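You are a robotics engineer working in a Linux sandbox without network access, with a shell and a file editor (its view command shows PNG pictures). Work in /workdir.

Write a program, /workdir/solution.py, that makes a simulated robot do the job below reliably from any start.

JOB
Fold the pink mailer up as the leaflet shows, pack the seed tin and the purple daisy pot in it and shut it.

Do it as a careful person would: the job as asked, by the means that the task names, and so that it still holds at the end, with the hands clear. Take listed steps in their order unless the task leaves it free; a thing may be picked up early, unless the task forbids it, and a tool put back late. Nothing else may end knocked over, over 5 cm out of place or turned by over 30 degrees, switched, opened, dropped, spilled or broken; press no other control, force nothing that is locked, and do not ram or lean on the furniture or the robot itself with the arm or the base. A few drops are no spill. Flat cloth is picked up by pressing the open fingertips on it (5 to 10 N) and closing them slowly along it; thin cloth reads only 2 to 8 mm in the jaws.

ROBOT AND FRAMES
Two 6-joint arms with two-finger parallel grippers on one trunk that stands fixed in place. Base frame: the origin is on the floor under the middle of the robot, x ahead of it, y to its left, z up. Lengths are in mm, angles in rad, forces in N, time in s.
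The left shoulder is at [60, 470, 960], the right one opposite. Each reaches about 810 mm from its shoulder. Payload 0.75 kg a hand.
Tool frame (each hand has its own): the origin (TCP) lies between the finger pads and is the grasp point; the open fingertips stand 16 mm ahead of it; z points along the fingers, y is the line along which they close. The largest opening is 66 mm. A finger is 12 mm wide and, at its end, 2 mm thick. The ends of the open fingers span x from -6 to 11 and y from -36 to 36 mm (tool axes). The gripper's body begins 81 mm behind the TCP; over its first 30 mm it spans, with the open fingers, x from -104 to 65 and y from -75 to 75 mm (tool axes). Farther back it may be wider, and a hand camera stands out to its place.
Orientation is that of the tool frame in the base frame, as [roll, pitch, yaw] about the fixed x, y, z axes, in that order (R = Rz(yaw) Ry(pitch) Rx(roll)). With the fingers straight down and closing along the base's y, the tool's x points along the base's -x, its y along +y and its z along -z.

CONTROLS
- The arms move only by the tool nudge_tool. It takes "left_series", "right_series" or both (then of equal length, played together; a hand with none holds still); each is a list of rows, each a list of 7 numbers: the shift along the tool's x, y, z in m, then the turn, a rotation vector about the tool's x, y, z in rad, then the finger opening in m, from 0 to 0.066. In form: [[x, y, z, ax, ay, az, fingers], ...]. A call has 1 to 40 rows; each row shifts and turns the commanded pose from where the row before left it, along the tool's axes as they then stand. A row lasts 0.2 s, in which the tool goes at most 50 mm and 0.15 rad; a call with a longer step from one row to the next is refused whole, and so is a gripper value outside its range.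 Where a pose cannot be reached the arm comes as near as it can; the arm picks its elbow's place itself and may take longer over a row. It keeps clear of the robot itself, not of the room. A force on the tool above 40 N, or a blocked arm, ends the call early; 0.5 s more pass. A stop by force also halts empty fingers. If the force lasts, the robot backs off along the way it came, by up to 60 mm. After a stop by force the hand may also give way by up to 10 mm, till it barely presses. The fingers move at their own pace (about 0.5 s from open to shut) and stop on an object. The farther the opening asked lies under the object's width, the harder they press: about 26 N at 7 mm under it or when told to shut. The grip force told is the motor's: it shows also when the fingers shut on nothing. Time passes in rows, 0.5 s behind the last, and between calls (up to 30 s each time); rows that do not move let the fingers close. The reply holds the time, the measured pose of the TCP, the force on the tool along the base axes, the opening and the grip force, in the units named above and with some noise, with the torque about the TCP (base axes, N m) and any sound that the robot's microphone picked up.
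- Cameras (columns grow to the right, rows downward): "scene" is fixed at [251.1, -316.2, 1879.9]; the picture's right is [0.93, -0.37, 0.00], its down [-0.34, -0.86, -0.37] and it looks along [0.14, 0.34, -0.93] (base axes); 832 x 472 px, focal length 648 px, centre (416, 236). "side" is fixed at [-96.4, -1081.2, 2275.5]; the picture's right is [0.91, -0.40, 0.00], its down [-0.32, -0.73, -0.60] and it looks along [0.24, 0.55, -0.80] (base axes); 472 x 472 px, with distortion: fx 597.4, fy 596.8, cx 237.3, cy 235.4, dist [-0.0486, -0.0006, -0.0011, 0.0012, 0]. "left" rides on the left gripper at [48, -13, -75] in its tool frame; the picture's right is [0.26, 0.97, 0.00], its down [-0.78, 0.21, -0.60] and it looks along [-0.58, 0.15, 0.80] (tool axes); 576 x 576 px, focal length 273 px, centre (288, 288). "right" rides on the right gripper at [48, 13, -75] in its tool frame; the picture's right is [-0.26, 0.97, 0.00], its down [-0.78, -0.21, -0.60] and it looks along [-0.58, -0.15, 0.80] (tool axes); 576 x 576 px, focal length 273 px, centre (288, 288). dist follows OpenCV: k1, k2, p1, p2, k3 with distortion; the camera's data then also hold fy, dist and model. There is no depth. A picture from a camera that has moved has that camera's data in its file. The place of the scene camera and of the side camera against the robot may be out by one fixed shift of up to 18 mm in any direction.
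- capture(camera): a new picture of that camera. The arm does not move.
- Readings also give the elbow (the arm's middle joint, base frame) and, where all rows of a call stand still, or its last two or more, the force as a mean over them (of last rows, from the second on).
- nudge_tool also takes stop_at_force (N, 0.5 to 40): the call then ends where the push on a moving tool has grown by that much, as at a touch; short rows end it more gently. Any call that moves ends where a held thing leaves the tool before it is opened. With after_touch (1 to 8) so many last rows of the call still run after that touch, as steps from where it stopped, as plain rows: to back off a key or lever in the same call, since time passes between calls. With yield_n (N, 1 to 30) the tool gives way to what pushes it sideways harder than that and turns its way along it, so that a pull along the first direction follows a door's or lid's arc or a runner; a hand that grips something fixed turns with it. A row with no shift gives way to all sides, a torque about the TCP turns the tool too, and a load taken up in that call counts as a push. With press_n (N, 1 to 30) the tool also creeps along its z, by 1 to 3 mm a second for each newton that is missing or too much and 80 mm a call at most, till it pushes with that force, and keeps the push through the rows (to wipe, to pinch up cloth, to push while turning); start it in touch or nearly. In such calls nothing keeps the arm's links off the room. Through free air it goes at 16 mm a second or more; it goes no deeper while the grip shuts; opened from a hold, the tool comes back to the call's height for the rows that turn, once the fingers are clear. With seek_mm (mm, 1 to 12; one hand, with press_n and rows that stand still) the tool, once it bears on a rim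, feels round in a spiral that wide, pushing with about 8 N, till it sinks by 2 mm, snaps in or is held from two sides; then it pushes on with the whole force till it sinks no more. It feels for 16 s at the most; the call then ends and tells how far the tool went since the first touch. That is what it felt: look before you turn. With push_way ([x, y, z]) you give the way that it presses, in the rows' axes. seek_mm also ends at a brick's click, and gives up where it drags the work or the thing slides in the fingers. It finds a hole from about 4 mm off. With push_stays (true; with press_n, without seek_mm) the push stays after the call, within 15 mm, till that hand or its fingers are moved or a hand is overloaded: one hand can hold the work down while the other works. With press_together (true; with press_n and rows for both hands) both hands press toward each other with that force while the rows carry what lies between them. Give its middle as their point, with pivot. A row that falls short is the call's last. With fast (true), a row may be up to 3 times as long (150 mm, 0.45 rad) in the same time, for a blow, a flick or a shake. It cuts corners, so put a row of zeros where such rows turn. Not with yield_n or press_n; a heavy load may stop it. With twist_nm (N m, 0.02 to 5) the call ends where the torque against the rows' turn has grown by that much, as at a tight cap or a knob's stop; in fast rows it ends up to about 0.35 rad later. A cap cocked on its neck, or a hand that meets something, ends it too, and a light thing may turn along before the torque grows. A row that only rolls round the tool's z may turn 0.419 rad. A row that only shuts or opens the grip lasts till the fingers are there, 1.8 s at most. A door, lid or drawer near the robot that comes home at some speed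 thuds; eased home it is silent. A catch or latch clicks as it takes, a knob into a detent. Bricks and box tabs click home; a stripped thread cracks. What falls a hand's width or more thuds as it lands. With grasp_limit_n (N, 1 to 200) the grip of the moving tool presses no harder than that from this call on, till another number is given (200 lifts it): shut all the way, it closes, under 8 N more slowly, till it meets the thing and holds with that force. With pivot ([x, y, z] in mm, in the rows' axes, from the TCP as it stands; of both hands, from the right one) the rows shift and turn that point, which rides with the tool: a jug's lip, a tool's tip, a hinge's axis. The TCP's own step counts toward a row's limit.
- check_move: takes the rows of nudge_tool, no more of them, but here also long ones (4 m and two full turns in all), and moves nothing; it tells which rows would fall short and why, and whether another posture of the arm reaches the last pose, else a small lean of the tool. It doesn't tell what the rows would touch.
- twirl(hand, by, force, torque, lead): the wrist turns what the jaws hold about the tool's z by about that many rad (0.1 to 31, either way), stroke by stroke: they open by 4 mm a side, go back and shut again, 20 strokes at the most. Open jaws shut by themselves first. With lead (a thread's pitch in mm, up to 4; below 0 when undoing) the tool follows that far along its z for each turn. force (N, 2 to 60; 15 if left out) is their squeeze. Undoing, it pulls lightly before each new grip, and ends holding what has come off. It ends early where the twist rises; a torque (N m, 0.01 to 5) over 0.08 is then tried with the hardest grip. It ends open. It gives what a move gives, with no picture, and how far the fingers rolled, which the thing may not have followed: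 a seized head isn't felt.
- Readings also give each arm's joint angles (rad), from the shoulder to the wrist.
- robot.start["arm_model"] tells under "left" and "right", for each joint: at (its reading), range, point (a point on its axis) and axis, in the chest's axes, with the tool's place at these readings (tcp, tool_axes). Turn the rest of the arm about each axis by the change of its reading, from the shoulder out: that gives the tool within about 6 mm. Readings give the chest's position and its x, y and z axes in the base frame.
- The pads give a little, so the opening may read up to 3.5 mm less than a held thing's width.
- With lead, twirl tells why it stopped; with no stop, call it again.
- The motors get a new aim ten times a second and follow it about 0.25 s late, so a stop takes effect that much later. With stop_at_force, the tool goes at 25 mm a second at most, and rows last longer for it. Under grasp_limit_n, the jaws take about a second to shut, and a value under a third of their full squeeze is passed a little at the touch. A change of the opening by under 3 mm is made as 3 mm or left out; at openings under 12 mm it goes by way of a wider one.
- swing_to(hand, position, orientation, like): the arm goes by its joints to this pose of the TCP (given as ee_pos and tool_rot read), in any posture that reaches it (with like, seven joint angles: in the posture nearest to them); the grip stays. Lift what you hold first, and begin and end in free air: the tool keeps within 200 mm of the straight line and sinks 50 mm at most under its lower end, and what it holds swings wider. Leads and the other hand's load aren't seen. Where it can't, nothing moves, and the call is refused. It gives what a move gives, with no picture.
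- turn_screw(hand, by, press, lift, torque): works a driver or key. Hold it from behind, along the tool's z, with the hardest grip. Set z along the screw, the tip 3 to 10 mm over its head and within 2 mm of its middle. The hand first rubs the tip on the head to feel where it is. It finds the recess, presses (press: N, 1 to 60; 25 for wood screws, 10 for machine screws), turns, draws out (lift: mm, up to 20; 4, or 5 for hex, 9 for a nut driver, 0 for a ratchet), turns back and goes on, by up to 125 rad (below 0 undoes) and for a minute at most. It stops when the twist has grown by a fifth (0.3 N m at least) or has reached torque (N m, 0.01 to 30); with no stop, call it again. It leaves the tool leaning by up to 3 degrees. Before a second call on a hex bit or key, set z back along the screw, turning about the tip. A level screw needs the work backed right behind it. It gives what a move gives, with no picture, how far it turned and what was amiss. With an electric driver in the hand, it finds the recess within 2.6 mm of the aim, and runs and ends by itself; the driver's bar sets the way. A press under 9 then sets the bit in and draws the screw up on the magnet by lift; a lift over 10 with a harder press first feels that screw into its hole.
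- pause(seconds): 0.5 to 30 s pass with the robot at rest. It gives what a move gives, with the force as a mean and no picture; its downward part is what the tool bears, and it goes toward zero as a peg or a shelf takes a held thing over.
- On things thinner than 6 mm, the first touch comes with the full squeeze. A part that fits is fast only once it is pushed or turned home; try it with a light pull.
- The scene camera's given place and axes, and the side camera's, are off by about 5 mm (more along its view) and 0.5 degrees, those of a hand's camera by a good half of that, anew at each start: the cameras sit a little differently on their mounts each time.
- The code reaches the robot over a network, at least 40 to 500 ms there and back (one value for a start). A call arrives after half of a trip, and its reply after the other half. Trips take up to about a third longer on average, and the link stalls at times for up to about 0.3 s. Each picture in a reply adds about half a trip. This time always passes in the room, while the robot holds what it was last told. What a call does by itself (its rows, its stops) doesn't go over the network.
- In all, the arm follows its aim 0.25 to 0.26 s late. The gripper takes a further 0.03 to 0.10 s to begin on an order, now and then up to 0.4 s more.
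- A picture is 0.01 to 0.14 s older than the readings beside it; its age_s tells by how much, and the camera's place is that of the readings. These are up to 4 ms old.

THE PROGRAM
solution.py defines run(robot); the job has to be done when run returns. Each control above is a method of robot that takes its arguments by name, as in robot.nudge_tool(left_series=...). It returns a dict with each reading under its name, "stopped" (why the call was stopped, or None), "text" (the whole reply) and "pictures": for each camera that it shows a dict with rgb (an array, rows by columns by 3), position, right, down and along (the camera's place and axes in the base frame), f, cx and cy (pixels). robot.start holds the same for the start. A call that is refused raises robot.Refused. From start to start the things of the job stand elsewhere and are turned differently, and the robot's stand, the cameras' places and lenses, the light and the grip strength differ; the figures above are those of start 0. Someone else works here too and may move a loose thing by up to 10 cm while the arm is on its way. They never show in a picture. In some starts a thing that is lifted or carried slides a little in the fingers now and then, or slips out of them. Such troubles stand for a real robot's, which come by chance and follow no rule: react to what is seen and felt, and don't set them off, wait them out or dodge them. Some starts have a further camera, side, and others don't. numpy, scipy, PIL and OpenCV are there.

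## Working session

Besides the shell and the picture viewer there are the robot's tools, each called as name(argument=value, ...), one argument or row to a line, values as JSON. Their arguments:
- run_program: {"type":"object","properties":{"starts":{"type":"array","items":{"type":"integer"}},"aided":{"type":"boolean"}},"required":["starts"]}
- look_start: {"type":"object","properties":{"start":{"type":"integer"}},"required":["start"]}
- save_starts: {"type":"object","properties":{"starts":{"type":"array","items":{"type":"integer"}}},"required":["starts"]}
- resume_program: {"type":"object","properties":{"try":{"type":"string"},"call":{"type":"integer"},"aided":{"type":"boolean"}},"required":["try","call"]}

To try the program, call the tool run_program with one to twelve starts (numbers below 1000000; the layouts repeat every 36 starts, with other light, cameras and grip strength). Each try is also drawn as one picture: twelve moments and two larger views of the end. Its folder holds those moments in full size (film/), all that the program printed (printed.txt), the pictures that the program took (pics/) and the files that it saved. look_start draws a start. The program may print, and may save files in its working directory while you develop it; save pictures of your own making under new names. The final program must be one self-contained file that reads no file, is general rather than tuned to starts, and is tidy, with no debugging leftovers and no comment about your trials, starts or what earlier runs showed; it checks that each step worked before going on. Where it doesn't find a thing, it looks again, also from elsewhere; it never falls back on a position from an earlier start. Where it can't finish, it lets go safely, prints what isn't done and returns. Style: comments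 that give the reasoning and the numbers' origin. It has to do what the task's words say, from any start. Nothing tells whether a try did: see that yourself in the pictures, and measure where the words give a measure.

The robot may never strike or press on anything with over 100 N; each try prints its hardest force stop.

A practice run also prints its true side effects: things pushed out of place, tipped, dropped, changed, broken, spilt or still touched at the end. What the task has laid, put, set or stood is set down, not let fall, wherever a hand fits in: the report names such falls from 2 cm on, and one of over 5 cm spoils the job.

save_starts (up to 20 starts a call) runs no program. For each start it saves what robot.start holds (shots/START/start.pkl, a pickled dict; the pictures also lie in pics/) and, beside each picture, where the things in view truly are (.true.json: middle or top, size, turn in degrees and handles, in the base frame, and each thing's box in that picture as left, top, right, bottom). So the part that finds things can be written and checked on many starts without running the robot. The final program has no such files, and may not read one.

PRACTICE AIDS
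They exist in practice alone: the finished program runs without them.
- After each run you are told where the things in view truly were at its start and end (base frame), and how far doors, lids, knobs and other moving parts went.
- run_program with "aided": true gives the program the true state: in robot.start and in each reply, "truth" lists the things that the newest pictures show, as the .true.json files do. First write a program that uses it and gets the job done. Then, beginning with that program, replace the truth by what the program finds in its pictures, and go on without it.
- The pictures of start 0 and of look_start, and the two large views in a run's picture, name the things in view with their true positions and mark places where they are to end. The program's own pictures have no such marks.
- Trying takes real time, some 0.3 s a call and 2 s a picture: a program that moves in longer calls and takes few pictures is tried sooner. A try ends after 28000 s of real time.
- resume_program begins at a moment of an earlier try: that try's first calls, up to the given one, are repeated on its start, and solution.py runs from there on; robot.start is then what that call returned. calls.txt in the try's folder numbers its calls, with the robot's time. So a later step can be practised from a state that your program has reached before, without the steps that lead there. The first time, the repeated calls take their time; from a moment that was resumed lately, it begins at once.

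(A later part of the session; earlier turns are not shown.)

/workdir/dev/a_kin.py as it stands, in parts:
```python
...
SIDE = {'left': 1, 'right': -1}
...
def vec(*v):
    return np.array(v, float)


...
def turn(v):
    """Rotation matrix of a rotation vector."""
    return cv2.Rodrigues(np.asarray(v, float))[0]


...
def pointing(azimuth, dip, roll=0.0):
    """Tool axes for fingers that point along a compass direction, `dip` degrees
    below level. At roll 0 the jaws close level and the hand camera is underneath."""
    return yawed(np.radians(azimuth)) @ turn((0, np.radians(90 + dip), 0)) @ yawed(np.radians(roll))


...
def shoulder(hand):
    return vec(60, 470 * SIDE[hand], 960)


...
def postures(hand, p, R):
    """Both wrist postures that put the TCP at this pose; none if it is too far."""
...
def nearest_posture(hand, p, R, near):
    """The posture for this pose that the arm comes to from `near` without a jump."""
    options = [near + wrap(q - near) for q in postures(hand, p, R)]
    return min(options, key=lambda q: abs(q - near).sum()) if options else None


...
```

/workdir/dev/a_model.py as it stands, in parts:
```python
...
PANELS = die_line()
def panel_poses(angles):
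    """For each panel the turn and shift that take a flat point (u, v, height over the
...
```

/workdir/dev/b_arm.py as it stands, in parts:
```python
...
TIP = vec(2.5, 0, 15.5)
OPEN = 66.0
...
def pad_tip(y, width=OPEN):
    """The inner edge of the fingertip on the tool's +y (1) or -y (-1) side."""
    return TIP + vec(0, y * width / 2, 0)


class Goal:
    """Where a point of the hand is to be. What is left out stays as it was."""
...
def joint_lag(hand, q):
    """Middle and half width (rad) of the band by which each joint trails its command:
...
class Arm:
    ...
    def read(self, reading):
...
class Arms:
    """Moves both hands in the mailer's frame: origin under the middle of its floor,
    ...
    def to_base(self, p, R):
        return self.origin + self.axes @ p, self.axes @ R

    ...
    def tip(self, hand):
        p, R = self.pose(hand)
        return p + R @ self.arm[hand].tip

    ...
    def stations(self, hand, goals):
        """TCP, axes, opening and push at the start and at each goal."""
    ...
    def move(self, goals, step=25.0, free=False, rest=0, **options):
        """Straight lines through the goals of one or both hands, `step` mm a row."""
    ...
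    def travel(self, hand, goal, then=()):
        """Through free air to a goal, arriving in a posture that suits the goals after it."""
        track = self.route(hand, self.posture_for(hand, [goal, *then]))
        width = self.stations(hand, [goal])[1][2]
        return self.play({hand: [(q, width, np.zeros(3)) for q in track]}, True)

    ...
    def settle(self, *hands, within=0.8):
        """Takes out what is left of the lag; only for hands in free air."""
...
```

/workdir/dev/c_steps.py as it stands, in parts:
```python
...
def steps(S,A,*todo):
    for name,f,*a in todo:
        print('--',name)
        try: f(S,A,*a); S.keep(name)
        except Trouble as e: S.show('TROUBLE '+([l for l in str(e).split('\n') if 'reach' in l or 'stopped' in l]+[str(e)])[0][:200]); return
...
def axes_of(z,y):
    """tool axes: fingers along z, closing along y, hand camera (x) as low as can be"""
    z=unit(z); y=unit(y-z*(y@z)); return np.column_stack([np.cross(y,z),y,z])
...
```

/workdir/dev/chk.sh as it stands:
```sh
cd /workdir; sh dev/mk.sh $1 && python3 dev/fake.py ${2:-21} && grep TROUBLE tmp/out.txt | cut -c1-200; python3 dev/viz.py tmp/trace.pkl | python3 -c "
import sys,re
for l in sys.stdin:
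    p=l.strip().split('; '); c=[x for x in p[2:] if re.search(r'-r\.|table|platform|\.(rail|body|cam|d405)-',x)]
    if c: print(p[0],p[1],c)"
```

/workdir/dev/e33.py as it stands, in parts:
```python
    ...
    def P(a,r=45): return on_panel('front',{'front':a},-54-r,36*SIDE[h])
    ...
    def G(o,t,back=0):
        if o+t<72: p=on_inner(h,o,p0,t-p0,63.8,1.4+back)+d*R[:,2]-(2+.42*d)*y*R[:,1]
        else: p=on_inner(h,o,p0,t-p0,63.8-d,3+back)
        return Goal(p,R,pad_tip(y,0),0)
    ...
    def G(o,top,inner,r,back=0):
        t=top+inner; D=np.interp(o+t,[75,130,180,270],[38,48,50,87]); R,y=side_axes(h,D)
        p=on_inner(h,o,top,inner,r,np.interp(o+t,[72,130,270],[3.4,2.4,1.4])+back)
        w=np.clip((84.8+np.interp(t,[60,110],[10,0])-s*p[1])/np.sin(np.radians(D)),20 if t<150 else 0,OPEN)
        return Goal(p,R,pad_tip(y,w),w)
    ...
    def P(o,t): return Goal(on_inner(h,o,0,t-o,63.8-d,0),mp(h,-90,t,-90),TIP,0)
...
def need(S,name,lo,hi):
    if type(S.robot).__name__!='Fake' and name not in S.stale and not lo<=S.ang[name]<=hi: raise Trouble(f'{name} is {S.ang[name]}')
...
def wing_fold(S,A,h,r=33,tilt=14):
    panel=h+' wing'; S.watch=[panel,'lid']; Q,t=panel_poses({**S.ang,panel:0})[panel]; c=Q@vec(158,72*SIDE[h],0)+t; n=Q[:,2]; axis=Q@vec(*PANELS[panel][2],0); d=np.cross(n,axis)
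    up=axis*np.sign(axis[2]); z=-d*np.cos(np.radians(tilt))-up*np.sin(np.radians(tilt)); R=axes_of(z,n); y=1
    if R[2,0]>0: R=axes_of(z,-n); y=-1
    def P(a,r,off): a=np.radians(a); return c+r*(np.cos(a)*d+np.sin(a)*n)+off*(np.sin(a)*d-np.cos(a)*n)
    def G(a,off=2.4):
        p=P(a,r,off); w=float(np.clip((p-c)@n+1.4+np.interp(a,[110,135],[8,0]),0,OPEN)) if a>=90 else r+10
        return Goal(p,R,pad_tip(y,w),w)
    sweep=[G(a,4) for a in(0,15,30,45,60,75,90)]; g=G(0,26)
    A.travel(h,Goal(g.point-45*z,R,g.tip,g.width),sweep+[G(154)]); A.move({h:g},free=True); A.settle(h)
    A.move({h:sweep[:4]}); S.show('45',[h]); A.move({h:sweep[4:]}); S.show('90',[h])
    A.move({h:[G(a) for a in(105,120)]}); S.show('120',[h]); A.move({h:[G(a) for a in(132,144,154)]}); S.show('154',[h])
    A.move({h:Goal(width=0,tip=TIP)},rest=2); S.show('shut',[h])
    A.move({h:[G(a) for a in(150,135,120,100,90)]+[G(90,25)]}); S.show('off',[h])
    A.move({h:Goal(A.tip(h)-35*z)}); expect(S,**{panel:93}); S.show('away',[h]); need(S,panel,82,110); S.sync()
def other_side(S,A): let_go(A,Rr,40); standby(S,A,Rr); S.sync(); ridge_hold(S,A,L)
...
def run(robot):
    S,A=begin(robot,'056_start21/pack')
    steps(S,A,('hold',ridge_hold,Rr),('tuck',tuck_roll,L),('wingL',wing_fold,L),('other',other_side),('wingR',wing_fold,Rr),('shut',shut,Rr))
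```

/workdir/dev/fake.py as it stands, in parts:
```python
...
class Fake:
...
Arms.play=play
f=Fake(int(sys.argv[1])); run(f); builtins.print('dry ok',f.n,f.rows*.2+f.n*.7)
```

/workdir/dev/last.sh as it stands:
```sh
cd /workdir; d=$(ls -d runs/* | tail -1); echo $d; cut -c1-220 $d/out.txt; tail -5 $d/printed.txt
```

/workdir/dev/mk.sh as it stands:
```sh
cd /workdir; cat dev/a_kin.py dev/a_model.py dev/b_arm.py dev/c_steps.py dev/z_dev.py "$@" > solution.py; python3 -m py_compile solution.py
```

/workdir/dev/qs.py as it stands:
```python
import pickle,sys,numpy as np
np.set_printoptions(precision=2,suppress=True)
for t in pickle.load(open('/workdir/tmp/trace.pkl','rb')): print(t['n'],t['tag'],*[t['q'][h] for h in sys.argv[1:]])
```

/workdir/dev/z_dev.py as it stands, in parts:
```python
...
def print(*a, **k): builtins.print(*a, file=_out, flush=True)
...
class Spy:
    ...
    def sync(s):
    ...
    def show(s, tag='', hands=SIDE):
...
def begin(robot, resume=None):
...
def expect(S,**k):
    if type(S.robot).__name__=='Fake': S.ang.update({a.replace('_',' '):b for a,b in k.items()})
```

View /workdir/tmp/a.png

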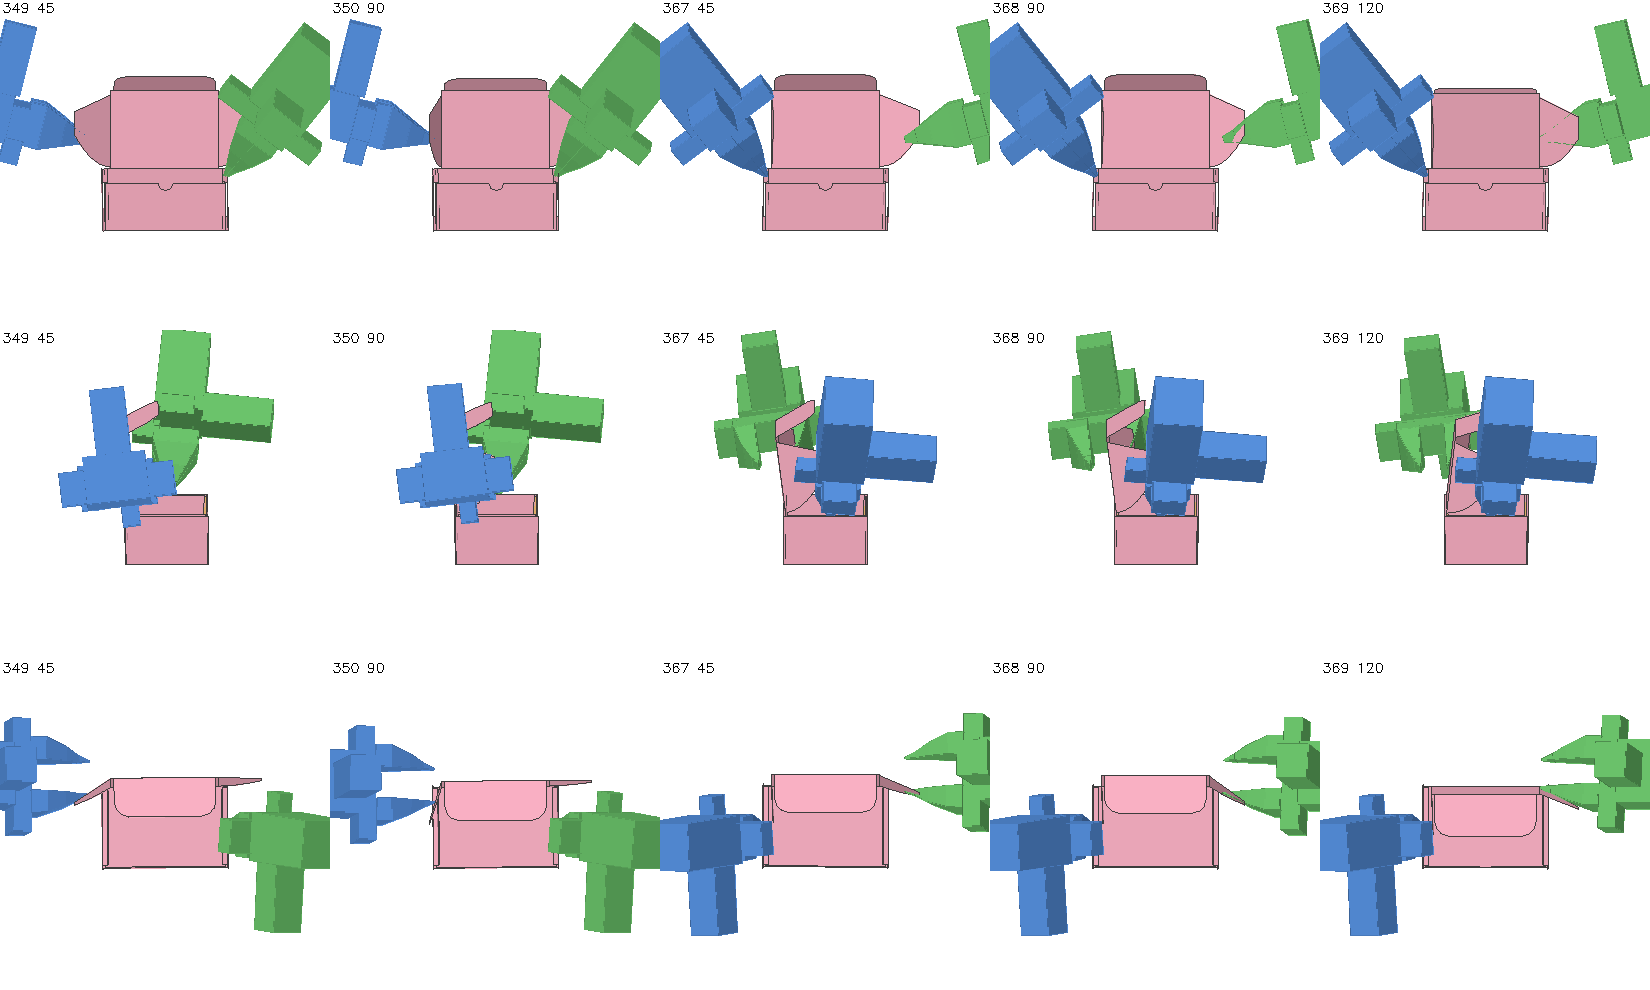

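```bash
cd /workdir; python3 - <<'EOF'
import pickle,numpy as np
np.set_printoptions(precision=1,suppress=True,linewidth=200)
exec(open('dev/a_kin.py').read()); exec(open('dev/a_model.py').read()); exec(open('dev/b_arm.py').read())
for f in ('033_start21/earsL','045_start21/lid','054_start21/unhold','056_start21/pack','057_start21/hold','057_start21/wingL','057_start21/other'):
    try: d=pickle.load(open(f'runs/{f}.pkl','rb'))
    except Exception as e: print(f,e); continue
    for h,a in d['arm'].items(): print(f,h[0],'down',a['trim'][0]*1000,'up',a['trim'][1]*1000,'half',joint_lag(h,a['aim'])[1]*1000)
T=pickle.load(open('runs/057_start21/trace.pkl','rb'))
for s in T:
    if s['n'] in(349,350,351,352,354,367,368,369,370,371,372,373):
        h='left' if s['n']<360 else 'right'; p,R,w=s['hands'][h]; ax,o=s['frame']; q=nearest_posture(h,o+ax@p,ax@R,s['q'][h]); print(s['n'],s['tag'],'err mrad',(q-s['q'][h])*1000,'q',np.round(s['q'][h]*1000))
EOF
```

```text
033_start21/earsL l down [-4.4  6.3 -4.6 -1.5  6.9 -3.3] up [-3.6  4.  -1.  -2.5 -2.2 -6.7] half [ 2.4 10.7  7.7  3.5  4.   3. ]
033_start21/earsL r down [ 1.   0.   7.6  0.2 -5.  -0.4] up [-1.9 -1.3  1.2 -1.2 -3.7 -0.8] half [ 2.4 18.6  8.5  3.5  4.   3. ]
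045_start21/lid l down [ 0.1  6.3 -9.  -0.  -2.3  6.1] up [ 0.3  6.7 -1.2 -2.6 -4.9 -5.5] half [ 2.4 14.6  6.5  3.5  4.   3. ]
045_start21/lid r down [-2.2  4.  -4.   2.4 -2.8 -1.5] up [ 0.4  4.1  1.  -2.  -2.9 -4.8] half [ 2.4 16.6  8.   3.5  4.   3. ]
054_start21/unhold l down [-0.1  9.7 10.7  0.9 -6.1  7. ] up [ 0.2  9.1  0.7 -8.5  1.8  2.4] half [2.4 9.6 7.6 3.5 4.  3. ]
054_start21/unhold r down [ 1.9 11.5 10.6  4.3 -2.9  0.8] up [ 1.7 10.3 -5.3  0.7 -7.8 -0.4] half [ 2.4 17.6  8.6  3.5  4.   3. ]
056_start21/pack l down [ 0.   0.  -0.1  5.2  0.   0. ] up [ 0.1  2.3  0.   0.  -1.3 -2.3] half [2.4 9.8 7.6 3.5 4.  3. ]
056_start21/pack r down [  1.1   3.6 -11.2   2.3  -0.1   0.7] up [-1.6 10.4 -2.  -3.1 11.4  2.2] half [ 2.4 12.2  8.   3.5  4.   3. ]
057_start21/hold l down [ 0.   0.  -0.1  5.2  0.   0. ] up [ 0.1  2.3  0.   0.  -1.3 -2.3] half [2.4 9.8 7.6 3.5 4.  3. ]
057_start21/hold r down [ 1.1  4.  -3.6  7.7  1.8  9.9] up [-0.2  4.3 -4.4 -8.9  1.4 -6.5] half [ 2.4 15.2  7.8  3.5  4.   3. ]
057_start21/wingL l down [-0.8  4.4 -4.1 -0.6  3.3  3.2] up [-0.8  1.   0.  -3.   0.5  2.5] half [ 2.4 13.7  5.7  3.5  4.   3. ]
057_start21/wingL r down [ 1.1  4.  -3.6  7.7  1.8  9.9] up [-0.2  4.3 -4.4 -8.9  1.4 -6.5] half [ 2.4 15.2  7.8  3.5  4.   3. ]
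057_start21/other l down [-0.8  3.   0.6 -2.3  3.3 -0.4] up [ 0.9  0.9 -0.8 -2.6  0.3  2.5] half [ 2.4 12.9  6.9  3.5  4.   3. ]
057_start21/other r down [-1.9  2.3  4.9  5.8  0.   9.9] up [-0.2  4.3 -2.7 -8.9  1.4 -6.5] half [ 2.4 12.1  8.   3.5  4.   3. ]
349 45 err mrad [-10.7   1.3   1.    2.    2.3   0.3] q [  279.   696.  1875. -1471. -1218.   702.]
350 90 err mrad [-18.6   1.6  -1.1  -1.8   0.6   0. ] q [  342.   684.  1897. -1413. -1186.   687.]
351 120 err mrad [-16.2  -2.2  -2.4   1.1   1.5  -0.2] q [  385.   696.  1866. -1382. -1160.   702.]
352 154 err mrad [-11.3   0.1  -2.8   1.5  -0.    3.7] q [  412.   715.  1823. -1369. -1140.   725.]
354 off err mrad [-3.  -0.1  5.3  0.5 -1.3 -3.7] q [  291.   672.  1927. -1450. -1214.   672.]
367 45 err mrad [-20.2  -0.4  -1.4 -12.6  -0.2   8.7] q [  490.   817.  1591. -1423. -1113.   900.]
368 90 err mrad [-39.6   3.1  -3.1  -4.3   1.3  -0.5] q [  546.   810.  1597. -1379. -1077.   894.]
369 120 err mrad [-45.2   5.7  -5.1  -1.6   1.1  -6.7] q [  580.   831.  1549. -1366. -1049.   919.]
370 154 err mrad [-31.5  -1.9   2.2   4.8   7.8  -1. ] q [  601.   859.  1490. -1367. -1028.   951.]
371 shut err mrad [-18.2   6.3  -5.3   2.3   3.4   1.5] q [  601.   859.  1490. -1367. -1028.   951.]
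372 off err mrad [-2.2 -5.1 -0.3  8.8  3.4 11.6] q [  505.   789.  1646. -1398. -1108.   868.]
373 away err mrad [-0.6 -3.6 -4.   8.9  1.   7.3] q [  431.   737.  1703. -1455. -1156.   870.]
373 TROUBLE right wing is 13.8 err mrad [-0.6 -3.6 -4.   8.9  1.   7.3] q [  431.   737.  1703. -1455. -1156.   870.]
```

```bash
cd /workdir; python3 - <<'EOF'
s=open('dev/e33.py').read()
s=s.replace("""    def G(a,off=2.4):
        p=P(a,r,off); w=float(np.clip((p-c)@n+1.4+np.interp(a,[110,135],[8,0]),0,OPEN)) if a>=90 else r+10
        return Goal(p,R,pad_tip(y,w),w)
    sweep=[G(a,4) for a in(0,15,30,45,60,75,90)]; g=G(0,26)
    A.travel(h,Goal(g.point-45*z,R,g.tip,g.width),sweep+[G(154)])""","""    def G(a,off=2.4,F=0):
        p=P(a,r,off); w=float(np.clip((p-c)@n+1.4+np.interp(a,[110,135],[8,0]),0,OPEN)) if a>=90 else r+10
        return Goal(p,turn(-np.radians(np.interp(a,[0,80],[45,0]))*axis)@R,pad_tip(y,w),w,F*(P(a,r,0)-P(a,r,1)))
    sweep=[G(a,3,min(1.8,a/10)) for a in(0,15,30,45,60,75,90)]; g=G(0,20)
    A.travel(h,Goal(g.point+45*d,g.axes,g.tip,g.width),sweep+[G(154)])""")
s=s.replace("A.move({h:[G(a) for a in(105,120)]}); S.show('120',[h]); A.move({h:[G(a) for a in(132,144,154)]}); S.show('154',[h])\n    A.move({h:Goal(width=0,tip=TIP)},rest=2); S.show('shut',[h])\n    A.move({h:[G(a) for a in(150,135,120,100,90)]+[G(90,25)]}); S.show('off',[h])\n    A.move({h:Goal(A.tip(h)-35*z)}); expect(S,**{panel:93}); S.show","A.move({h:[G(105,F=1.8),G(120,F=1.2)]}); S.show('120',[h]); A.move({h:[G(a) for a in(132,144,154)]}); S.show('154',[h])\n    A.move({h:Goal(width=0,tip=TIP)},rest=2); S.show('shut',[h])\n    A.move({h:[G(a) for a in(150,135,120,100,90)]+[G(90,25)]}); S.show('off',[h])\n    A.move({h:Goal(A.tip(h)-35*z)}); expect(S,**{panel:93}); S.show")
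s=s.replace("'056_start21/pack'","'057_start21/other'").replace("steps(S,A,('hold',ridge_hold,Rr),('tuck',tuck_roll,L),('wingL',wing_fold,L),('other',other_side),","steps(S,A,")
open('dev/e33.py','w').write(s)
EOF
sh dev/chk.sh dev/e33.py; python3 dev/qs.py right | head -8; python3 dev/viz.py tmp/trace.pkl | head -3; grep -c "F=1.8" dev/e33.py
```

```text
dry ok 0 0.0
361 TROUBLE the right arm cannot reach [497.5 -90.1 844.5] |l [-6.  78.6 68.3] e[-1.  -1.  -0.7] F[ 1 -2 18] |r [ -29.8 -213.2  152.6] e[0.2 1.7 2.6] F[ 4  3 -2] front=90 back=90 lid=-8 tuck=67 LO=90 
361 TROUBLE the right arm cannot reach [497.5 -90.1 844.5] [ 0.57  0.19  1.96 -2.51 -0.81  1.7 ]
361; TROUBLE the right arm cannot reach [497.5 -90.1 844.5]; l.tip+1-left top -0; l.tip+1-left inner 0; l.tip-1-left outer 0; l.tip-1-left top -1; l.tip-1-left inner 0
1
```

```bash
cd /workdir; sed -i 's/np.interp(a,\[0,80\],\[45,0\])/np.interp(a,[20,85],[32,0])/' dev/e33.py; sh dev/chk.sh dev/e33.py; python3 dev/qs.py right | head -8
```

```text
dry ok 0 0.0
361 TROUBLE the right arm cannot reach [498.2 -96.  844.5] |l [-6.  78.6 68.3] e[-1.  -1.  -0.7] F[ 1 -2 18] |r [ -29.8 -213.2  152.6] e[0.2 1.7 2.6] F[ 4  3 -2] front=90 back=90 lid=-8 tuck=67 LO=90 
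361 TROUBLE the right arm cannot reach [498.2 -96.  844.5] [ 0.57  0.19  1.96 -2.51 -0.81  1.7 ]
```

```bash
cd /workdir; cat > tmp/dbg.py <<'EOF'
exec(open('/workdir/dev/a_kin.py').read())
np.set_printoptions(precision=2,suppress=True)
for beta in (0,20,32,45):
    R=pointing(90+beta,14,180); p=vec(498,-96,844)
    print(beta,np.linalg.norm(p-200*R[:,2]-shoulder('right')),postures('right',p,R))
EOF
python3 tmp/dbg.py; grep -n "def wing_fold" -A8 dev/e33.py | cut -c1-250
```

```text
0 478.324767697938 [array([0.39, 0.86, 1.52, 1.68, 1.13, 0.78]), array([ 0.39,  0.86,  1.52, -1.46, -1.13, -2.36])]
20 543.774371931774 [array([0.36, 1.05, 1.11, 1.37, 1.43, 1.  ]), array([ 0.36,  1.05,  1.11, -1.77, -1.43, -2.14])]
32 583.8967423542249 [array([0.37, 1.22, 0.74, 1.27, 1.65, 1.15]), array([ 0.37,  1.22,  0.74, -1.87, -1.65, -2.  ])]
45 625.7116371396739 []
398:def wing_fold(S,A,h,r=33,tilt=14):
399-    panel=h+' wing'; S.watch=[panel,'lid']; Q,t=panel_poses({**S.ang,panel:0})[panel]; c=Q@vec(158,72*SIDE[h],0)+t; n=Q[:,2]; axis=Q@vec(*PANELS[panel][2],0); d=np.cross(n,axis)
400-    up=axis*np.sign(axis[2]); z=-d*np.cos(np.radians(tilt))-up*np.sin(np.radians(tilt)); R=axes_of(z,n); y=1
401-    if R[2,0]>0: R=axes_of(z,-n); y=-1
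402-    def P(a,r,off): a=np.radians(a); return c+r*(np.cos(a)*d+np.sin(a)*n)+off*(np.sin(a)*d-np.cos(a)*n)
403-    def G(a,off=2.4,F=0):
404-        p=P(a,r,off); w=float(np.clip((p-c)@n+1.4+np.interp(a,[110,135],[8,0]),0,OPEN)) if a>=90 else r+10
405-        return Goal(p,turn(-np.radians(np.interp(a,[20,85],[32,0]))*axis)@R,pad_tip(y,w),w,F*(P(a,r,0)-P(a,r,1)))
406-    sweep=[G(a,3,min(1.8,a/10)) for a in(0,15,30,45,60,75,90)]; g=G(0,20)
```

```bash
cd /workdir; sed -i 's/def wing_fold(S,A,h,r=33,tilt=14)/def wing_fold(S,A,h,r=33,tilt=30)/' dev/e33.py; sh dev/chk.sh dev/e33.py; python3 dev/qs.py right | head -8; python3 dev/viz.py tmp/trace.pkl | head -7
```

```text
dry ok 0 0.0
361 TROUBLE the right arm cannot reach [497.4 -94.1 848.4] |l [-6.  78.6 68.3] e[-1.  -1.  -0.7] F[ 1 -2 18] |r [ -29.8 -213.2  152.6] e[0.2 1.7 2.6] F[ 4  3 -2] front=90 back=90 lid=-8 tuck=67 LO=90 
361 TROUBLE the right arm cannot reach [497.4 -94.1 848.4] [ 0.57  0.19  1.96 -2.51 -0.81  1.7 ]
361; TROUBLE the right arm cannot reach [497.4 -94.1 848.4]; l.tip+1-left top -0; l.tip+1-left inner 0; l.tip-1-left outer 0; l.tip-1-left top -1; l.tip-1-left inner 0
```

```bash
cd /workdir; cat > tmp/dbg.py <<'EOF'
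import os; os.chdir('/workdir/tmp')
src=open('/workdir/dev/fake.py').read().replace("f=Fake(int(sys.argv[1])); run(f);","""
_pf=Arms.posture_for
def pf(s,hand,goals):
    tip=s.arm[hand].tip
    for p,R,_,_ in s.stations(hand,goals)[1:]:
        p,R=s.to_base(p,R); builtins.print(np.round(p),np.round(R[:,2],2).tolist(),[np.round(q,2).tolist() for q in postures(hand,p,R)])
    s.arm[hand].tip=tip; return _pf(s,hand,goals)
Arms.posture_for=pf
f=Fake(21); run(f);""")
exec(src)
EOF
python3 tmp/dbg.py | head -12
```

```text
[497. -94. 848.] [-0.55, 0.71, -0.43] [[0.4, 1.24, 0.56, 1.08, 1.7, -1.75], [0.4, 1.24, 0.56, -2.06, -1.7, 1.39]]
[479. -50. 851.] [-0.55, 0.71, -0.43] [[0.48, 1.25, 0.52, 1.1, 1.64, -1.69], [0.48, 1.25, 0.52, -2.04, -1.64, 1.45]]
[470. -50. 852.] [-0.55, 0.71, -0.43] [[0.49, 1.19, 0.65, 1.1, 1.61, -1.75], [0.49, 1.19, 0.65, -2.04, -1.61, 1.4]]
[462. -50. 853.] [-0.49, 0.75, -0.44] [[0.49, 1.06, 0.9, 1.12, 1.47, -1.81], [0.49, 1.06, 0.9, -2.02, -1.47, 1.33]]
[455. -48. 854.] [-0.39, 0.8, -0.45] [[0.5, 0.94, 1.14, 1.17, 1.31, -1.85], [0.5, 0.94, 1.14, -1.97, -1.31, 1.29]]
[448. -45. 855.] [-0.29, 0.84, -0.47] [[0.52, 0.84, 1.31, 1.24, 1.16, -1.88], [0.52, 0.84, 1.31, -1.9, -1.16, 1.26]]
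[443. -41. 856.] [-0.18, 0.86, -0.48] [[0.55, 0.77, 1.45, 1.33, 1.01, -1.89], [0.55, 0.77, 1.45, -1.82, -1.01, 1.25]]
[439. -34. 857.] [-0.1, 0.86, -0.49] [[0.58, 0.73, 1.52, 1.39, 0.91, -1.89], [0.58, 0.73, 1.52, -1.75, -0.91, 1.25]]
[442.  -3. 856.] [-0.1, 0.86, -0.49] [[0.63, 0.79, 1.4, 1.37, 0.88, -1.81], [0.63, 0.79, 1.4, -1.77, -0.88, 1.33]]
dry ok 0 0.0
```

```bash
cd /workdir; sed -i 's/if a>=90 else r+10/if a>=90 else np.interp(a,[30,80],[0,r+10])/; s/np.interp(a,\[20,85\],\[32,0\])/np.interp(a,[25,85],[28,0])/; s/g=G(0,20)/g=G(0,14)/' dev/e33.py; sh dev/chk.sh dev/e33.py; python3 dev/qs.py right | head -3; python3 dev/viz.py tmp/trace.pkl | head -7
```

```text
PATH 387 {'l.tip+1-left top': 1, 'l.tip-1-left outer': 1, 'l.tip-1-left top': -1}
dry ok 26 45.400000000000006
366 120 ['r.rail-right wing 3']
367 154 ['r.rail-right wing -9']
368 shut ['r.rail-right wing -9']
364 45 [ 0.51  0.87  1.26 -1.95 -1.27  1.24]
365 90 [ 0.58  0.73  1.52 -1.75 -0.91  1.25]
366 120 [ 0.61  0.76  1.47 -1.76 -0.89  1.29]
364; 45; l.tip+1-left top 1; l.tip+1-left inner 1; l.tip-1-left outer 1; l.tip-1-left top -1; l.tip-1-left inner 1; r.tip-1-right wing -3; r.fing-1-right wing -6
365; 90; l.tip+1-left top 1; l.tip+1-left inner 1; l.tip-1-left outer 1; l.tip-1-left top -1; l.tip-1-left inner 1
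366; 120; l.tip+1-left top 1; l.tip+1-left inner 1; l.tip-1-left outer 1; l.tip-1-left top -1; l.tip-1-left inner 1; r.rail-right wing 3
367; 154; l.tip+1-left top 1; l.tip+1-left inner 1; l.tip-1-left outer 1; l.tip-1-left top -1; l.tip-1-left inner 1; r.tip-1-lid 0; r.fing-1-lid 0; r.fing-1-right wing -1; r.rail-right wing -9
368; shut; l.tip+1-left top 1; l.tip+1-left inner 1; l.tip-1-left outer 1; l.tip-1-left top -1; l.tip-1-left inner 1; r.tip-1-lid -2; r.fing-1-lid -9; r.fing-1-right wing -10; r.rail-right wing -9
369; off; l.tip+1-left top 1; l.tip+1-left inner 1; l.tip-1-left outer 1; l.tip-1-left top -1; l.tip-1-left inner 1
370; away; l.tip+1-left top 1; l.tip+1-left inner 1; l.tip-1-left outer 1; l.tip-1-left top -1; l.tip-1-left inner 1
```

resume_program(
  try="057_start21",
  call=361,
  aided=true,
)

```text
start 21: the program ran to its end; ended at 829 s after 12 calls; force stops 0; side effects: gift box left roll is still touched; picture: runs/058_start21/film.png
truly, at the start (base frame, mm): pink mailer middle [344.0, 71.0, 741.0], turned -89.0 degrees; seed tin middle [460.0, -129.0, 749.0], turned 55.0 degrees; pink mailer inside top [348.0, 71.0, 743.0], turned -89.0 degrees; purple daisy pot middle [611.0, -109.0, 758.0], turned -142.0 degrees; pink mailer left back ear middle [427.0, 176.0, 741.0], turned to 0.0 degrees (shut 90.0, open 0.0); pink mailer left outer wall middle [342.0, 187.0, 741.0], turned to -0.0 degrees (shut 90.0, open 0.0); pink mailer left wall top middle [341.0, 223.0, 741.0], turned to 0.0 degrees (shut 90.0, open 0.0); pink mailer back wall middle [430.0, 73.0, 741.0], turned to -0.0 degrees (shut 90.0, open 0.0); pink mailer left inner wall middle [341.0, 258.0, 741.0], turned to 0.0 degrees (shut 90.0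, open 0.0); pink mailer left front ear middle [257.0, 174.0, 741.0], turned to -0.0 degrees (shut 90.0, open 0.0); pink mailer left lid wing middle [514.0, 170.0, 741.0], turned to 0.0 degrees (shut 90.0, open 0.0); pink mailer front wall middle [258.0, 70.0, 741.0], turned to -0.0 degrees (shut 90.0, open 0.0); pink mailer lid middle [515.0, 74.0, 741.0], turned to -0.0 degrees (shut 90.0, open 0.0); pink mailer right back ear middle [430.0, -31.0, 741.0], turned to 0.0 degrees (shut 90.0, open 0.0); pink mailer right outer wall middle [345.0, -45.0, 741.0], turned to -0.0 degrees (shut 90.0, open 0.0); pink mailer right lid wing middle [517.0, -22.0, 741.0], turned to 0.0 degrees (shut 90.0, open 0.0)
truly, at the end (base frame, mm): pink mailer middle [371.0, 46.0, 743.0], turned -98.0 degrees; seed tin middle [369.0, 31.0, 754.0], turned 37.0 degrees; pink mailer inside top [375.0, 45.0, 745.0], turned -98.0 degrees; purple daisy pot middle [400.0, 73.0, 762.0], turned -135.0 degrees; pink mailer left wall top middle [382.0, 127.0, 807.0], turned to 85.7 degrees (shut 90.0, open 0.0); pink mailer left outer wall middle [383.0, 129.0, 774.0], turned to 89.6 degrees (shut 90.0, open 0.0); pink mailer left inner wall middle [382.0, 122.0, 775.0], turned to 93.7 degrees (shut 90.0, open 0.0); pink mailer left front ear middle [352.0, 130.0, 773.0], turned to 89.5 degrees (shut 90.0, open 0.0); pink mailer left lid wing middle [407.0, 116.0, 858.0], turned to 92.1 degrees (shut 90.0, open 0.0); pink mailer right lid wing middle [408.0, -53.0, 863.0], turned to 1.4 degrees (shut 90.0, open 0.0); pink mailer front wall middle [318.0, 54.0, 776.0], turned to 90.2 degrees (shut 90.0, open 0.0); pink mailer lid middle [421.0, 42.0, 861.0], turned to 2.2 degrees (shut 90.0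, open 0.0); pink mailer back wall middle [424.0, 39.0, 776.0], turned to 91.1 degrees (shut 90.0, open 0.0); pink mailer right wall top middle [361.0, -32.0, 811.0], turned to 81.1 degrees (shut 90.0, open 0.0); pink mailer right back ear middle [390.0, -37.0, 776.0], turned to 89.6 degrees (shut 90.0, open 0.0); pink mailer tuck flap middle [391.0, 47.0, 923.0], turned to 66.6 degrees (shut 90.0, open 0.0)
truly, parts that move: pink mailer left back ear turns from 90 (shut) to 0 (open) degrees: 0 at the start, 0 to 89.7 on the way, 89.6 at the end; pink mailer left outer wall turns from 90 (shut) to 0 (open) degrees: -0 at the start, -0 to 90.1 on the way, 89.6 at the end; pink mailer left wall top turns from 90 (shut) to 0 (open) degrees: 0 at the start, 0 to 85.7 on the way, 85.7 at the end; pink mailer back wall turns from 90 (shut) to 0 (open) degrees: -0 at the start, -0 to 91.2 on the way, 91.1 at the end; pink mailer left inner wall turns from 90 (shut) to 0 (open) degrees: 0 at the start, 0 to 97.9 on the way, 93.7 at the end; pink mailer left front ear turns from 90 (shut) to 0 (open) degrees: -0 at the start, -0 to 89.5 on the way, 89.5 at the end; pink mailer left lid wing turns from 90 (shut) to 0 (open) degrees: 0 at the start, -0.3 to 172 on the way, 92.1 at the end; pink mailer front wall turns from 90 (shut) to 0 (open) degrees: -0 at the start, -0 to 90.2 on the way, 90.2 at the end
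```

```bash
cd /workdir; sh dev/last.sh | cut -c1-200
```

```text
runs/058_start21
-- wingR
367 45 |r [  43.5 -102.1  108.9] e[ 5.1 -4.6  0.9] F[11  3 -4] w12.6 box[-3 -2  2] -2 0 front=90 back=92 lid=3 tuck=67 LO=90 LT=85 LI=95 LFE=90 LBE=90 LW=92 RO=90 RT=81 RI=98 RFE=90 RBE=90 RW=9
368 90 |r [ 35.8 -81.2 112.6] e[ 9.  -6.2  2.9] F[10  1 -4] w42.3 box[-7 -3  3] -5 1 lid=10 LT=86 RW=12
369 120 |r [ 39.5 -64.6 111.1] e[ 9.6 -7.   1.8] F[-4 -7  3] w36.2 box[-8 -3  3] -5 1 back=91 lid=11 RW=13
370 154 |r [ 49.7 -49.7 108.5] e[ 6.7 -6.3  1.1] F[-5 -6  3] w17.6 box[-8 -3  3] -5 1 lid=8 RO=91 RW=6
371 shut |r [ 56.8 -47.8 107.2] e[ 5.  -4.4  1.1] F[-1 -2  2] box[-8 -3  3] -5 1 lid=2 LI=94 RO=90 RW=3
372 off |r [ 29.6 -98.6 112.6] e[ 2.9 -1.6  2.9] F[ 7  5 -4] w42.1 box[-16  -4   4] -10 1 lid=3 RW=2
373 away |r [  36.1 -129.2  133.4] e[ 4.  -0.3  3.4] F[ 7  4 -3] w42.3 box[-16  -4   3] -10 1 lid=2 RO=91 RW=1
373 TROUBLE right wing is 1.4 |l [-7.9 77.2 68.1] e[-2.9 -2.4 -0.9] F[-2  0 17] |r [  36.1 -129.2  133.4] e[ 4.  -0.3  3.4] F[ 7  4 -3] w42.3 box[-16  -4   3] -10 1
```

```bash
cd /workdir; head -n -3 dev/e33.py > dev/e34.py; cat >> dev/e34.py <<'EOF'
def wing_roll(S,A,h,last=115):
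    panel=h+' wing'; S.watch=[panel,'lid']; base=dict(S.ang)
    def G(a,w=None,back=0):
        Q,t=panel_poses({**base,panel:a})[panel]; k=np.radians(28); z=vec(-np.sin(k),-SIDE[h]*np.cos(k),0); R=axes_of(Q@z,Q[:,2])
        if R[2,0]>0: R=axes_of(Q@z,-Q[:,2])
        return Goal(Q@vec(168,(72+20)*SIDE[h],0)+t-back*R[:,2],R,TIP,w)
    way=[G(a) for a in np.linspace(0,last,9)]
    A.travel(h,G(base[panel],40,60),way); A.move({h:G(base[panel],40)},free=True); A.move({h:Goal(width=6)},rest=2); S.show('in',[h])
    A.move({h:way[:5]}); S.show('half',[h]); A.move({h:way[5:]}); S.show('rolled',[h]); need(S,panel,90,130)
    A.move({h:way[-2:3:-1]}); A.move({h:Goal(width=30)},rest=1); A.move({h:G(last/2,30,55)}); expect(S,**{panel:55}); S.show('off',[h]); S.sync()
def wing_squeeze(S,A,h,r=33,tilt=26):
    panel=h+' wing'; S.watch=[panel,'lid']; Q,t=panel_poses({**S.ang,panel:0})[panel]; c=Q@vec(155,72*SIDE[h],0)+t; n=Q[:,2]; axis=Q@vec(*PANELS[panel][2],0); d=np.cross(n,axis)
    up=axis*np.sign(axis[2]); z=-d*np.cos(np.radians(tilt))-up*np.sin(np.radians(tilt)); R=axes_of(z,n); y=1
    if R[2,0]>0: R=axes_of(z,-n); y=-1
    def P(a,r,off): a=np.radians(a); return c+r*(np.cos(a)*d+np.sin(a)*n)+off*(np.sin(a)*d-np.cos(a)*n)
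    def G(a,off=2.4,F=0):
        p=P(a,r,off); w=float(np.clip((p-c)@n+1.4+np.interp(a,[110,135],[10,2]),0,OPEN)) if a>=90 else r+12
        return Goal(p,R,pad_tip(y,w),w,F*(P(a,r,0)-P(a,r,1)))
    a0=S.ang[panel]; sweep=[G(a,3,F) for a,F in zip(np.linspace(a0,90,4),(0,1,1.8,1.8))]; g=G(a0,14)
    A.travel(h,Goal(g.point-35*z,g.axes,g.tip,g.width),sweep+[G(154)]); A.move({h:g},free=True); A.settle(h)
    A.move({h:sweep}); S.show('90',[h])
    A.move({h:[G(105,F=1.8),G(120,F=1.2)]}); S.show('120',[h]); A.move({h:[G(a) for a in(132,144,154)]}); S.show('154',[h])
    A.move({h:Goal(width=0,tip=TIP)},rest=2); S.show('shut',[h])
    A.move({h:[G(a) for a in(150,135,120,100,90)]+[G(90,25)]}); S.show('off',[h])
    A.move({h:Goal(A.tip(h)-35*z)}); expect(S,**{panel:93}); S.show('away',[h]); need(S,panel,82,110); S.sync()
def run(robot):
    S,A=begin(robot,'057_start21/other')
    steps(S,A,('rollR',wing_roll,Rr),('wingR',wing_squeeze,Rr),('shut',shut,Rr))
EOF
sh dev/chk.sh dev/e34.py; python3 dev/qs.py right | head -5; python3 dev/viz.py tmp/trace.pkl | head -4 | sed 's/l\.tip[^;]*;//g'
```

```text
JUMP right 3 [ 0.8  0.5  1.9 -0.7 -0.3  0.7] [ 0.8  0.5  1.9 -0.3 -0.2  0.4]
JUMP right 3 [ 0.8  0.5  1.9 -0.3 -0.2  0.4] [ 0.9  0.5  1.9  0.2 -0.2 -0. ]
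JUMP right 3 [ 0.9  0.5  1.9  0.2 -0.2 -0. ] [ 0.9  0.5  1.9  0.6 -0.2 -0.4]
JUMP right 3 [ 0.9  0.5  1.9  0.6 -0.2 -0.4] [ 1.   0.5  1.9  1.  -0.3 -0.7]
PATH 394 {'l.tip+1-left top': 1, 'l.tip-1-left outer': 1, 'l.tip-1-left top': -1}
dry ok 33 62.3
366 rolled ['l.rail-r.rail 10']
364 in [ 0.53  0.74  1.49 -1.76 -0.99  1.23]
365 half [ 0.96  0.5   1.86  1.02 -0.29 -0.73]
366 rolled [ 1.19  1.01  0.84  2.18 -1.45 -1.38]
369 off [ 0.99  0.32  2.03  1.1  -0.31 -0.79]
372 90 [ 0.57  0.75  1.54  1.5   0.94 -2.  ]
364; in;      r.tip+1-right wing 2; r.fing+1-right wing 2; r.tip-1-right wing 2; r.fing-1-right wing 2
365; half;     l.tip-1-left inner 1
366; rolled;      l.rail-r.rail 10
369; off;     l.tip-1-left inner 1
```

```bash
cd /workdir; sed -i 's/def wing_roll(S,A,h,last=115)/def wing_roll(S,A,h,last=106)/; s/k=np.radians(28)/k=np.radians(14)/; s/vec(168,(72+20)/vec(172,(72+20)/' dev/e34.py; sh dev/chk.sh dev/e34.py; python3 dev/qs.py right | head -5
```

```text
PATH 394 {'l.tip+1-left top': 1, 'l.tip-1-left outer': 1, 'l.tip-1-left top': -1}
dry ok 33 63.3
364 in [ 0.5   0.8   1.56 -1.46 -1.12  0.95]
365 half [ 0.94  0.55  1.98  0.38 -0.62 -0.14]
366 rolled [ 1.23  0.93  1.16  1.87 -1.32 -1.16]
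369 off [ 0.98  0.4   2.19  0.4  -0.68 -0.13]
372 90 [ 0.57  0.75  1.54 -1.64 -0.94  1.14]
```

resume_program(
  try="057_start21",
  call=361,
  aided=true,
)

```text
start 21: the program ran to its end; ended at 899 s after 41 calls; force stops 0; side effects: none; picture: runs/059_start21/film.png
truly, at the start (base frame, mm): pink mailer middle [344.0, 71.0, 741.0], turned -89.0 degrees; seed tin middle [460.0, -129.0, 749.0], turned 55.0 degrees; pink mailer inside top [348.0, 71.0, 743.0], turned -89.0 degrees; purple daisy pot middle [611.0, -109.0, 758.0], turned -142.0 degrees; pink mailer left back ear middle [427.0, 176.0, 741.0], turned to 0.0 degrees (shut 90.0, open 0.0); pink mailer left outer wall middle [342.0, 187.0, 741.0], turned to -0.0 degrees (shut 90.0, open 0.0); pink mailer left wall top middle [341.0, 223.0, 741.0], turned to 0.0 degrees (shut 90.0, open 0.0); pink mailer back wall middle [430.0, 73.0, 741.0], turned to -0.0 degrees (shut 90.0, open 0.0); pink mailer left inner wall middle [341.0, 258.0, 741.0], turned to 0.0 degrees (shut 90.0, open 0.0); pink mailer left front ear middle [257.0, 174.0, 741.0], turned to -0.0 degrees (shut 90.0, open 0.0); pink mailer left lid wing middle [514.0, 170.0, 741.0], turned to 0.0 degrees (shut 90.0, open 0.0); pink mailer front wall middle [258.0, 70.0, 741.0], turned to -0.0 degrees (shut 90.0, open 0.0); pink mailer lid middle [515.0, 74.0, 741.0], turned to -0.0 degrees (shut 90.0, open 0.0); pink mailer right back ear middle [430.0, -31.0, 741.0], turned to 0.0 degrees (shut 90.0, open 0.0); pink mailer right outer wall middle [345.0, -45.0, 741.0], turned to -0.0 degrees (shut 90.0, open 0.0); pink mailer right lid wing middle [517.0, -22.0, 741.0], turned to 0.0 degrees (shut 90.0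, open 0.0)
truly, at the end (base frame, mm): pink mailer middle [386.0, 51.0, 741.0], turned -89.0 degrees; seed tin middle [384.0, 35.0, 752.0], turned 45.0 degrees; pink mailer inside top [390.0, 51.0, 743.0], turned -89.0 degrees; purple daisy pot middle [409.0, 81.0, 761.0], turned -128.0 degrees; pink mailer left lid wing middle [412.0, 123.0, 858.0], turned to 92.1 degrees (shut 90.0, open 0.0); pink mailer tuck flap middle [410.0, 52.0, 922.0], turned to 67.3 degrees (shut 90.0, open 0.0); pink mailer left wall top middle [384.0, 131.0, 807.0], turned to 85.6 degrees (shut 90.0, open 0.0); pink mailer right lid wing middle [416.0, -19.0, 858.0], turned to 93.4 degrees (shut 90.0, open 0.0); pink mailer lid middle [438.0, 52.0, 859.0], turned to 0.8 degrees (shut 90.0, open 0.0); pink mailer left inner wall middle [384.0, 128.0, 775.0], turned to 93.7 degrees (shut 90.0, open 0.0); pink mailer left outer wall middle [384.0, 135.0, 774.0], turned to 89.6 degrees (shut 90.0, open 0.0); pink mailer right wall top middle [388.0, -29.0, 807.0], turned to 81.1 degrees (shut 90.0, open 0.0); pink mailer front wall middle [332.0, 50.0, 774.0], turned to 89.6 degrees (shut 90.0, open 0.0); pink mailer right front ear middle [358.0, -30.0, 773.0], turned to 89.9 degrees (shut 90.0, open 0.0); pink mailer right inner wall middle [388.0, -25.0, 776.0], turned to 98.2 degrees (shut 90.0, open 0.0); pink mailer right outer wall middle [388.0, -32.0, 774.0], turned to 89.7 degrees (shut 90.0, open 0.0)
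truly, parts that move: pink mailer left back ear turns from 90 (shut) to 0 (open) degrees: 0 at the start, 0 to 0 on the way, 0 at the end; pink mailer left outer wall turns from 90 (shut) to 0 (open) degrees: -0 at the start, -0 to 90.4 on the way, 89.6 at the end; pink mailer left wall top turns from 90 (shut) to 0 (open) degrees: 0 at the start, 0 to 86.6 on the way, 85.6 at the end; pink mailer back wall turns from 90 (shut) to 0 (open) degrees: -0 at the start, -0 to 91.2 on the way, 90.6 at the end; pink mailer left inner wall turns from 90 (shut) to 0 (open) degrees: 0 at the start, 0 to 97.9 on the way, 93.7 at the end; pink mailer left front ear turns from 90 (shut) to 0 (open) degrees: -0 at the start, -0 to 90 on the way, 90 at the end; pink mailer left lid wing turns from 90 (shut) to 0 (open) degrees: 0 at the start, 0 to 92.2 on the way, 92.1 at the end; pink mailer front wall turns from 90 (shut) to 0 (open) degrees: -0 at the start, -0 to 90.2 on the way, 89.6 at the end
```

```bash
cd /workdir; sh dev/last.sh | cut -c1-200
```

```text
runs/059_start21
-- rollR
364 in |r [ 63.3 -90.1 117. ] e[ 1.4  1.9 -1.8] F[-5 -2  3] w5.8 box[0 0 1] -0 0 front=90 back=90 lid=-8 tuck=67 LO=90 LT=84 LI=97 LFE=90 LBE=90 LW=92 RO=90 RT=81 RI=98 RFE=90 RBE=90 RW=-1
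365 half |r [ 48.8 -84.3 122.5] e[ 3.2 -0.2  1.3] F[-4 -6  3] w6.1 box[0 0 2] -0 0 LI=96 RW=43
366 rolled |r [ 45.2 -67.6 122.7] e[ 2.8 -1.1  1.1] F[-3 -9  1] w6.1 box[0 0 2] -0 0 lid=-10 RW=97
369 off |r [   8.2 -114.8  141.1] e[2.8 1.4 0.7] F[ 3  4 -5] w29.7 box[0 0 1] -0 0 lid=-8 RW=45
CHECKPOINT rollR 369
-- wingR
375 90 |r [ 24.6 -72.6 108. ] e[-1.3  2.4  1.5] F[-5 -5  2] w44.6 box[0 0 2] 0 0 back=91 RW=95
376 120 |r [ 30.8 -57.6 106.3] e[1.7 0.  0.2] F[-8 -5  2] w37.8 box[0 0 2] 0 0 back=90 lid=-10 RW=119
377 154 |r [ 45.6 -46.8 106.3] e[ 3.4 -3.4  2. ] F[-7 -6  2] w20.3 box[0 0 2] 0 1 LT=85 LI=95 RW=148
378 shut |r [ 57.3 -47.2 104.8] e[ 5.2 -3.8  1.8] F[-2 -5  2] w5.2 box[-1  0  2] -1 1 back=91 lid=-8 LT=86 LI=94 RW=172
379 off |r [ 31.  -97.5 108.3] e[ 5.  -0.5  1.8] F[ 7  4 -4] w43.9 box[-1  0  1] -1 0 back=90 LT=87 RW=94
380 away |r [  37.4 -127.8  123.8] e[4.4 1.2 0.3] F[ 7  3 -4] w43.9 box[-1  0  1] -1 0
CHECKPOINT wingR 380
-- shut
385 [-8. 67.] |r [ 53.2  -3.4 187.1] e[ 3.9 -3.4  0.5] F[ 9 10  1] box[0 0 1] -0 0 RO=89
386 [ 8. 67.] |r [ 20.1  -2.1 183.6] e[ 4.8 -2.1  3.3] F[ 6 10  0] box[0 0 1] -0 0 back=91 lid=-2 tuck=81
387 [20. 70.] |r [ -2.9  -2.6 171.4] e[ 4.9 -2.6  2.9] F[ 5  8 -1] box[0 0 1] -0 0 lid=8 tuck=87
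388 [32 88] |r [-22.   -2.  145.4] e[ 3.7 -2.   0.2] F[0 1 3] box[0 0 1] -0 0 lid=14 tuck=104
389 [ 42 100] |r [-31.5  -2.8 125.2] e[ 3.3 -2.8 -0.6] F[1 1 2] box[0 0 1] -0 0 lid=1 tuck=67
390 [ 50 114] |r [-33.3  -2.2 108.2] e[ 3.4 -2.2 -1.5] F[0 1 3] box[0 0 1] -0 0
391 [ 57 120] |r [-35.1  -2.4  95.8] e[ 3.6 -2.4 -1.9] F[1 0 2] box[0 0 1] -0 0
392 [ 63 116] |r [-39.8  -1.9  86.4] e[ 3.5 -1.9 -1.6] F[1 1 2] box[0 0 1] -0 0 RO=90 tuck?
393 [ 69 110] |r [-45.   -1.7  76.3] e[ 2.7 -1.7 -1.7] F[1 1 3] box[0 0 1] -0 0 tuck?
394 let |r [-62.3  -3.2  81.6] e[ 2.7 -1.5 -0.7] F[ 3  6 -5] box[0 0 1] -0 0 tuck?
CHECKPOINT entered 394
396 82 |r [-30.7  -3.3  80.8] e[ 3.  -3.3 -1. ] F[1 2 1] box[0 0 1] -0 0 RW=93 tuck?
397 90 |r [-32.4  -4.1  66.2] e[ 2.6 -4.1 -3.2] F[ 0 -2  1] box[0 0 1] -0 0 tuck?
398 pressed |r [-34.4  -5.7  61.3] e[ 0.6 -5.7 -8.1] F[ 0 -1  9] box[0 0 1] -0 0 tuck?
399 off |r [-33.7  -3.3 128.4] e[ 1.3 -3.3 -1. ] F[ 0  0 -3] box[0 0 1] -0 0 RO=89
402 end |r [-32.5  -1.7 133.7] e[ 2.5 -1.7  4.3] F[ 0  2 -4] box[0 0 1] -0 0 LT=86
CHECKPOINT shut 402
```

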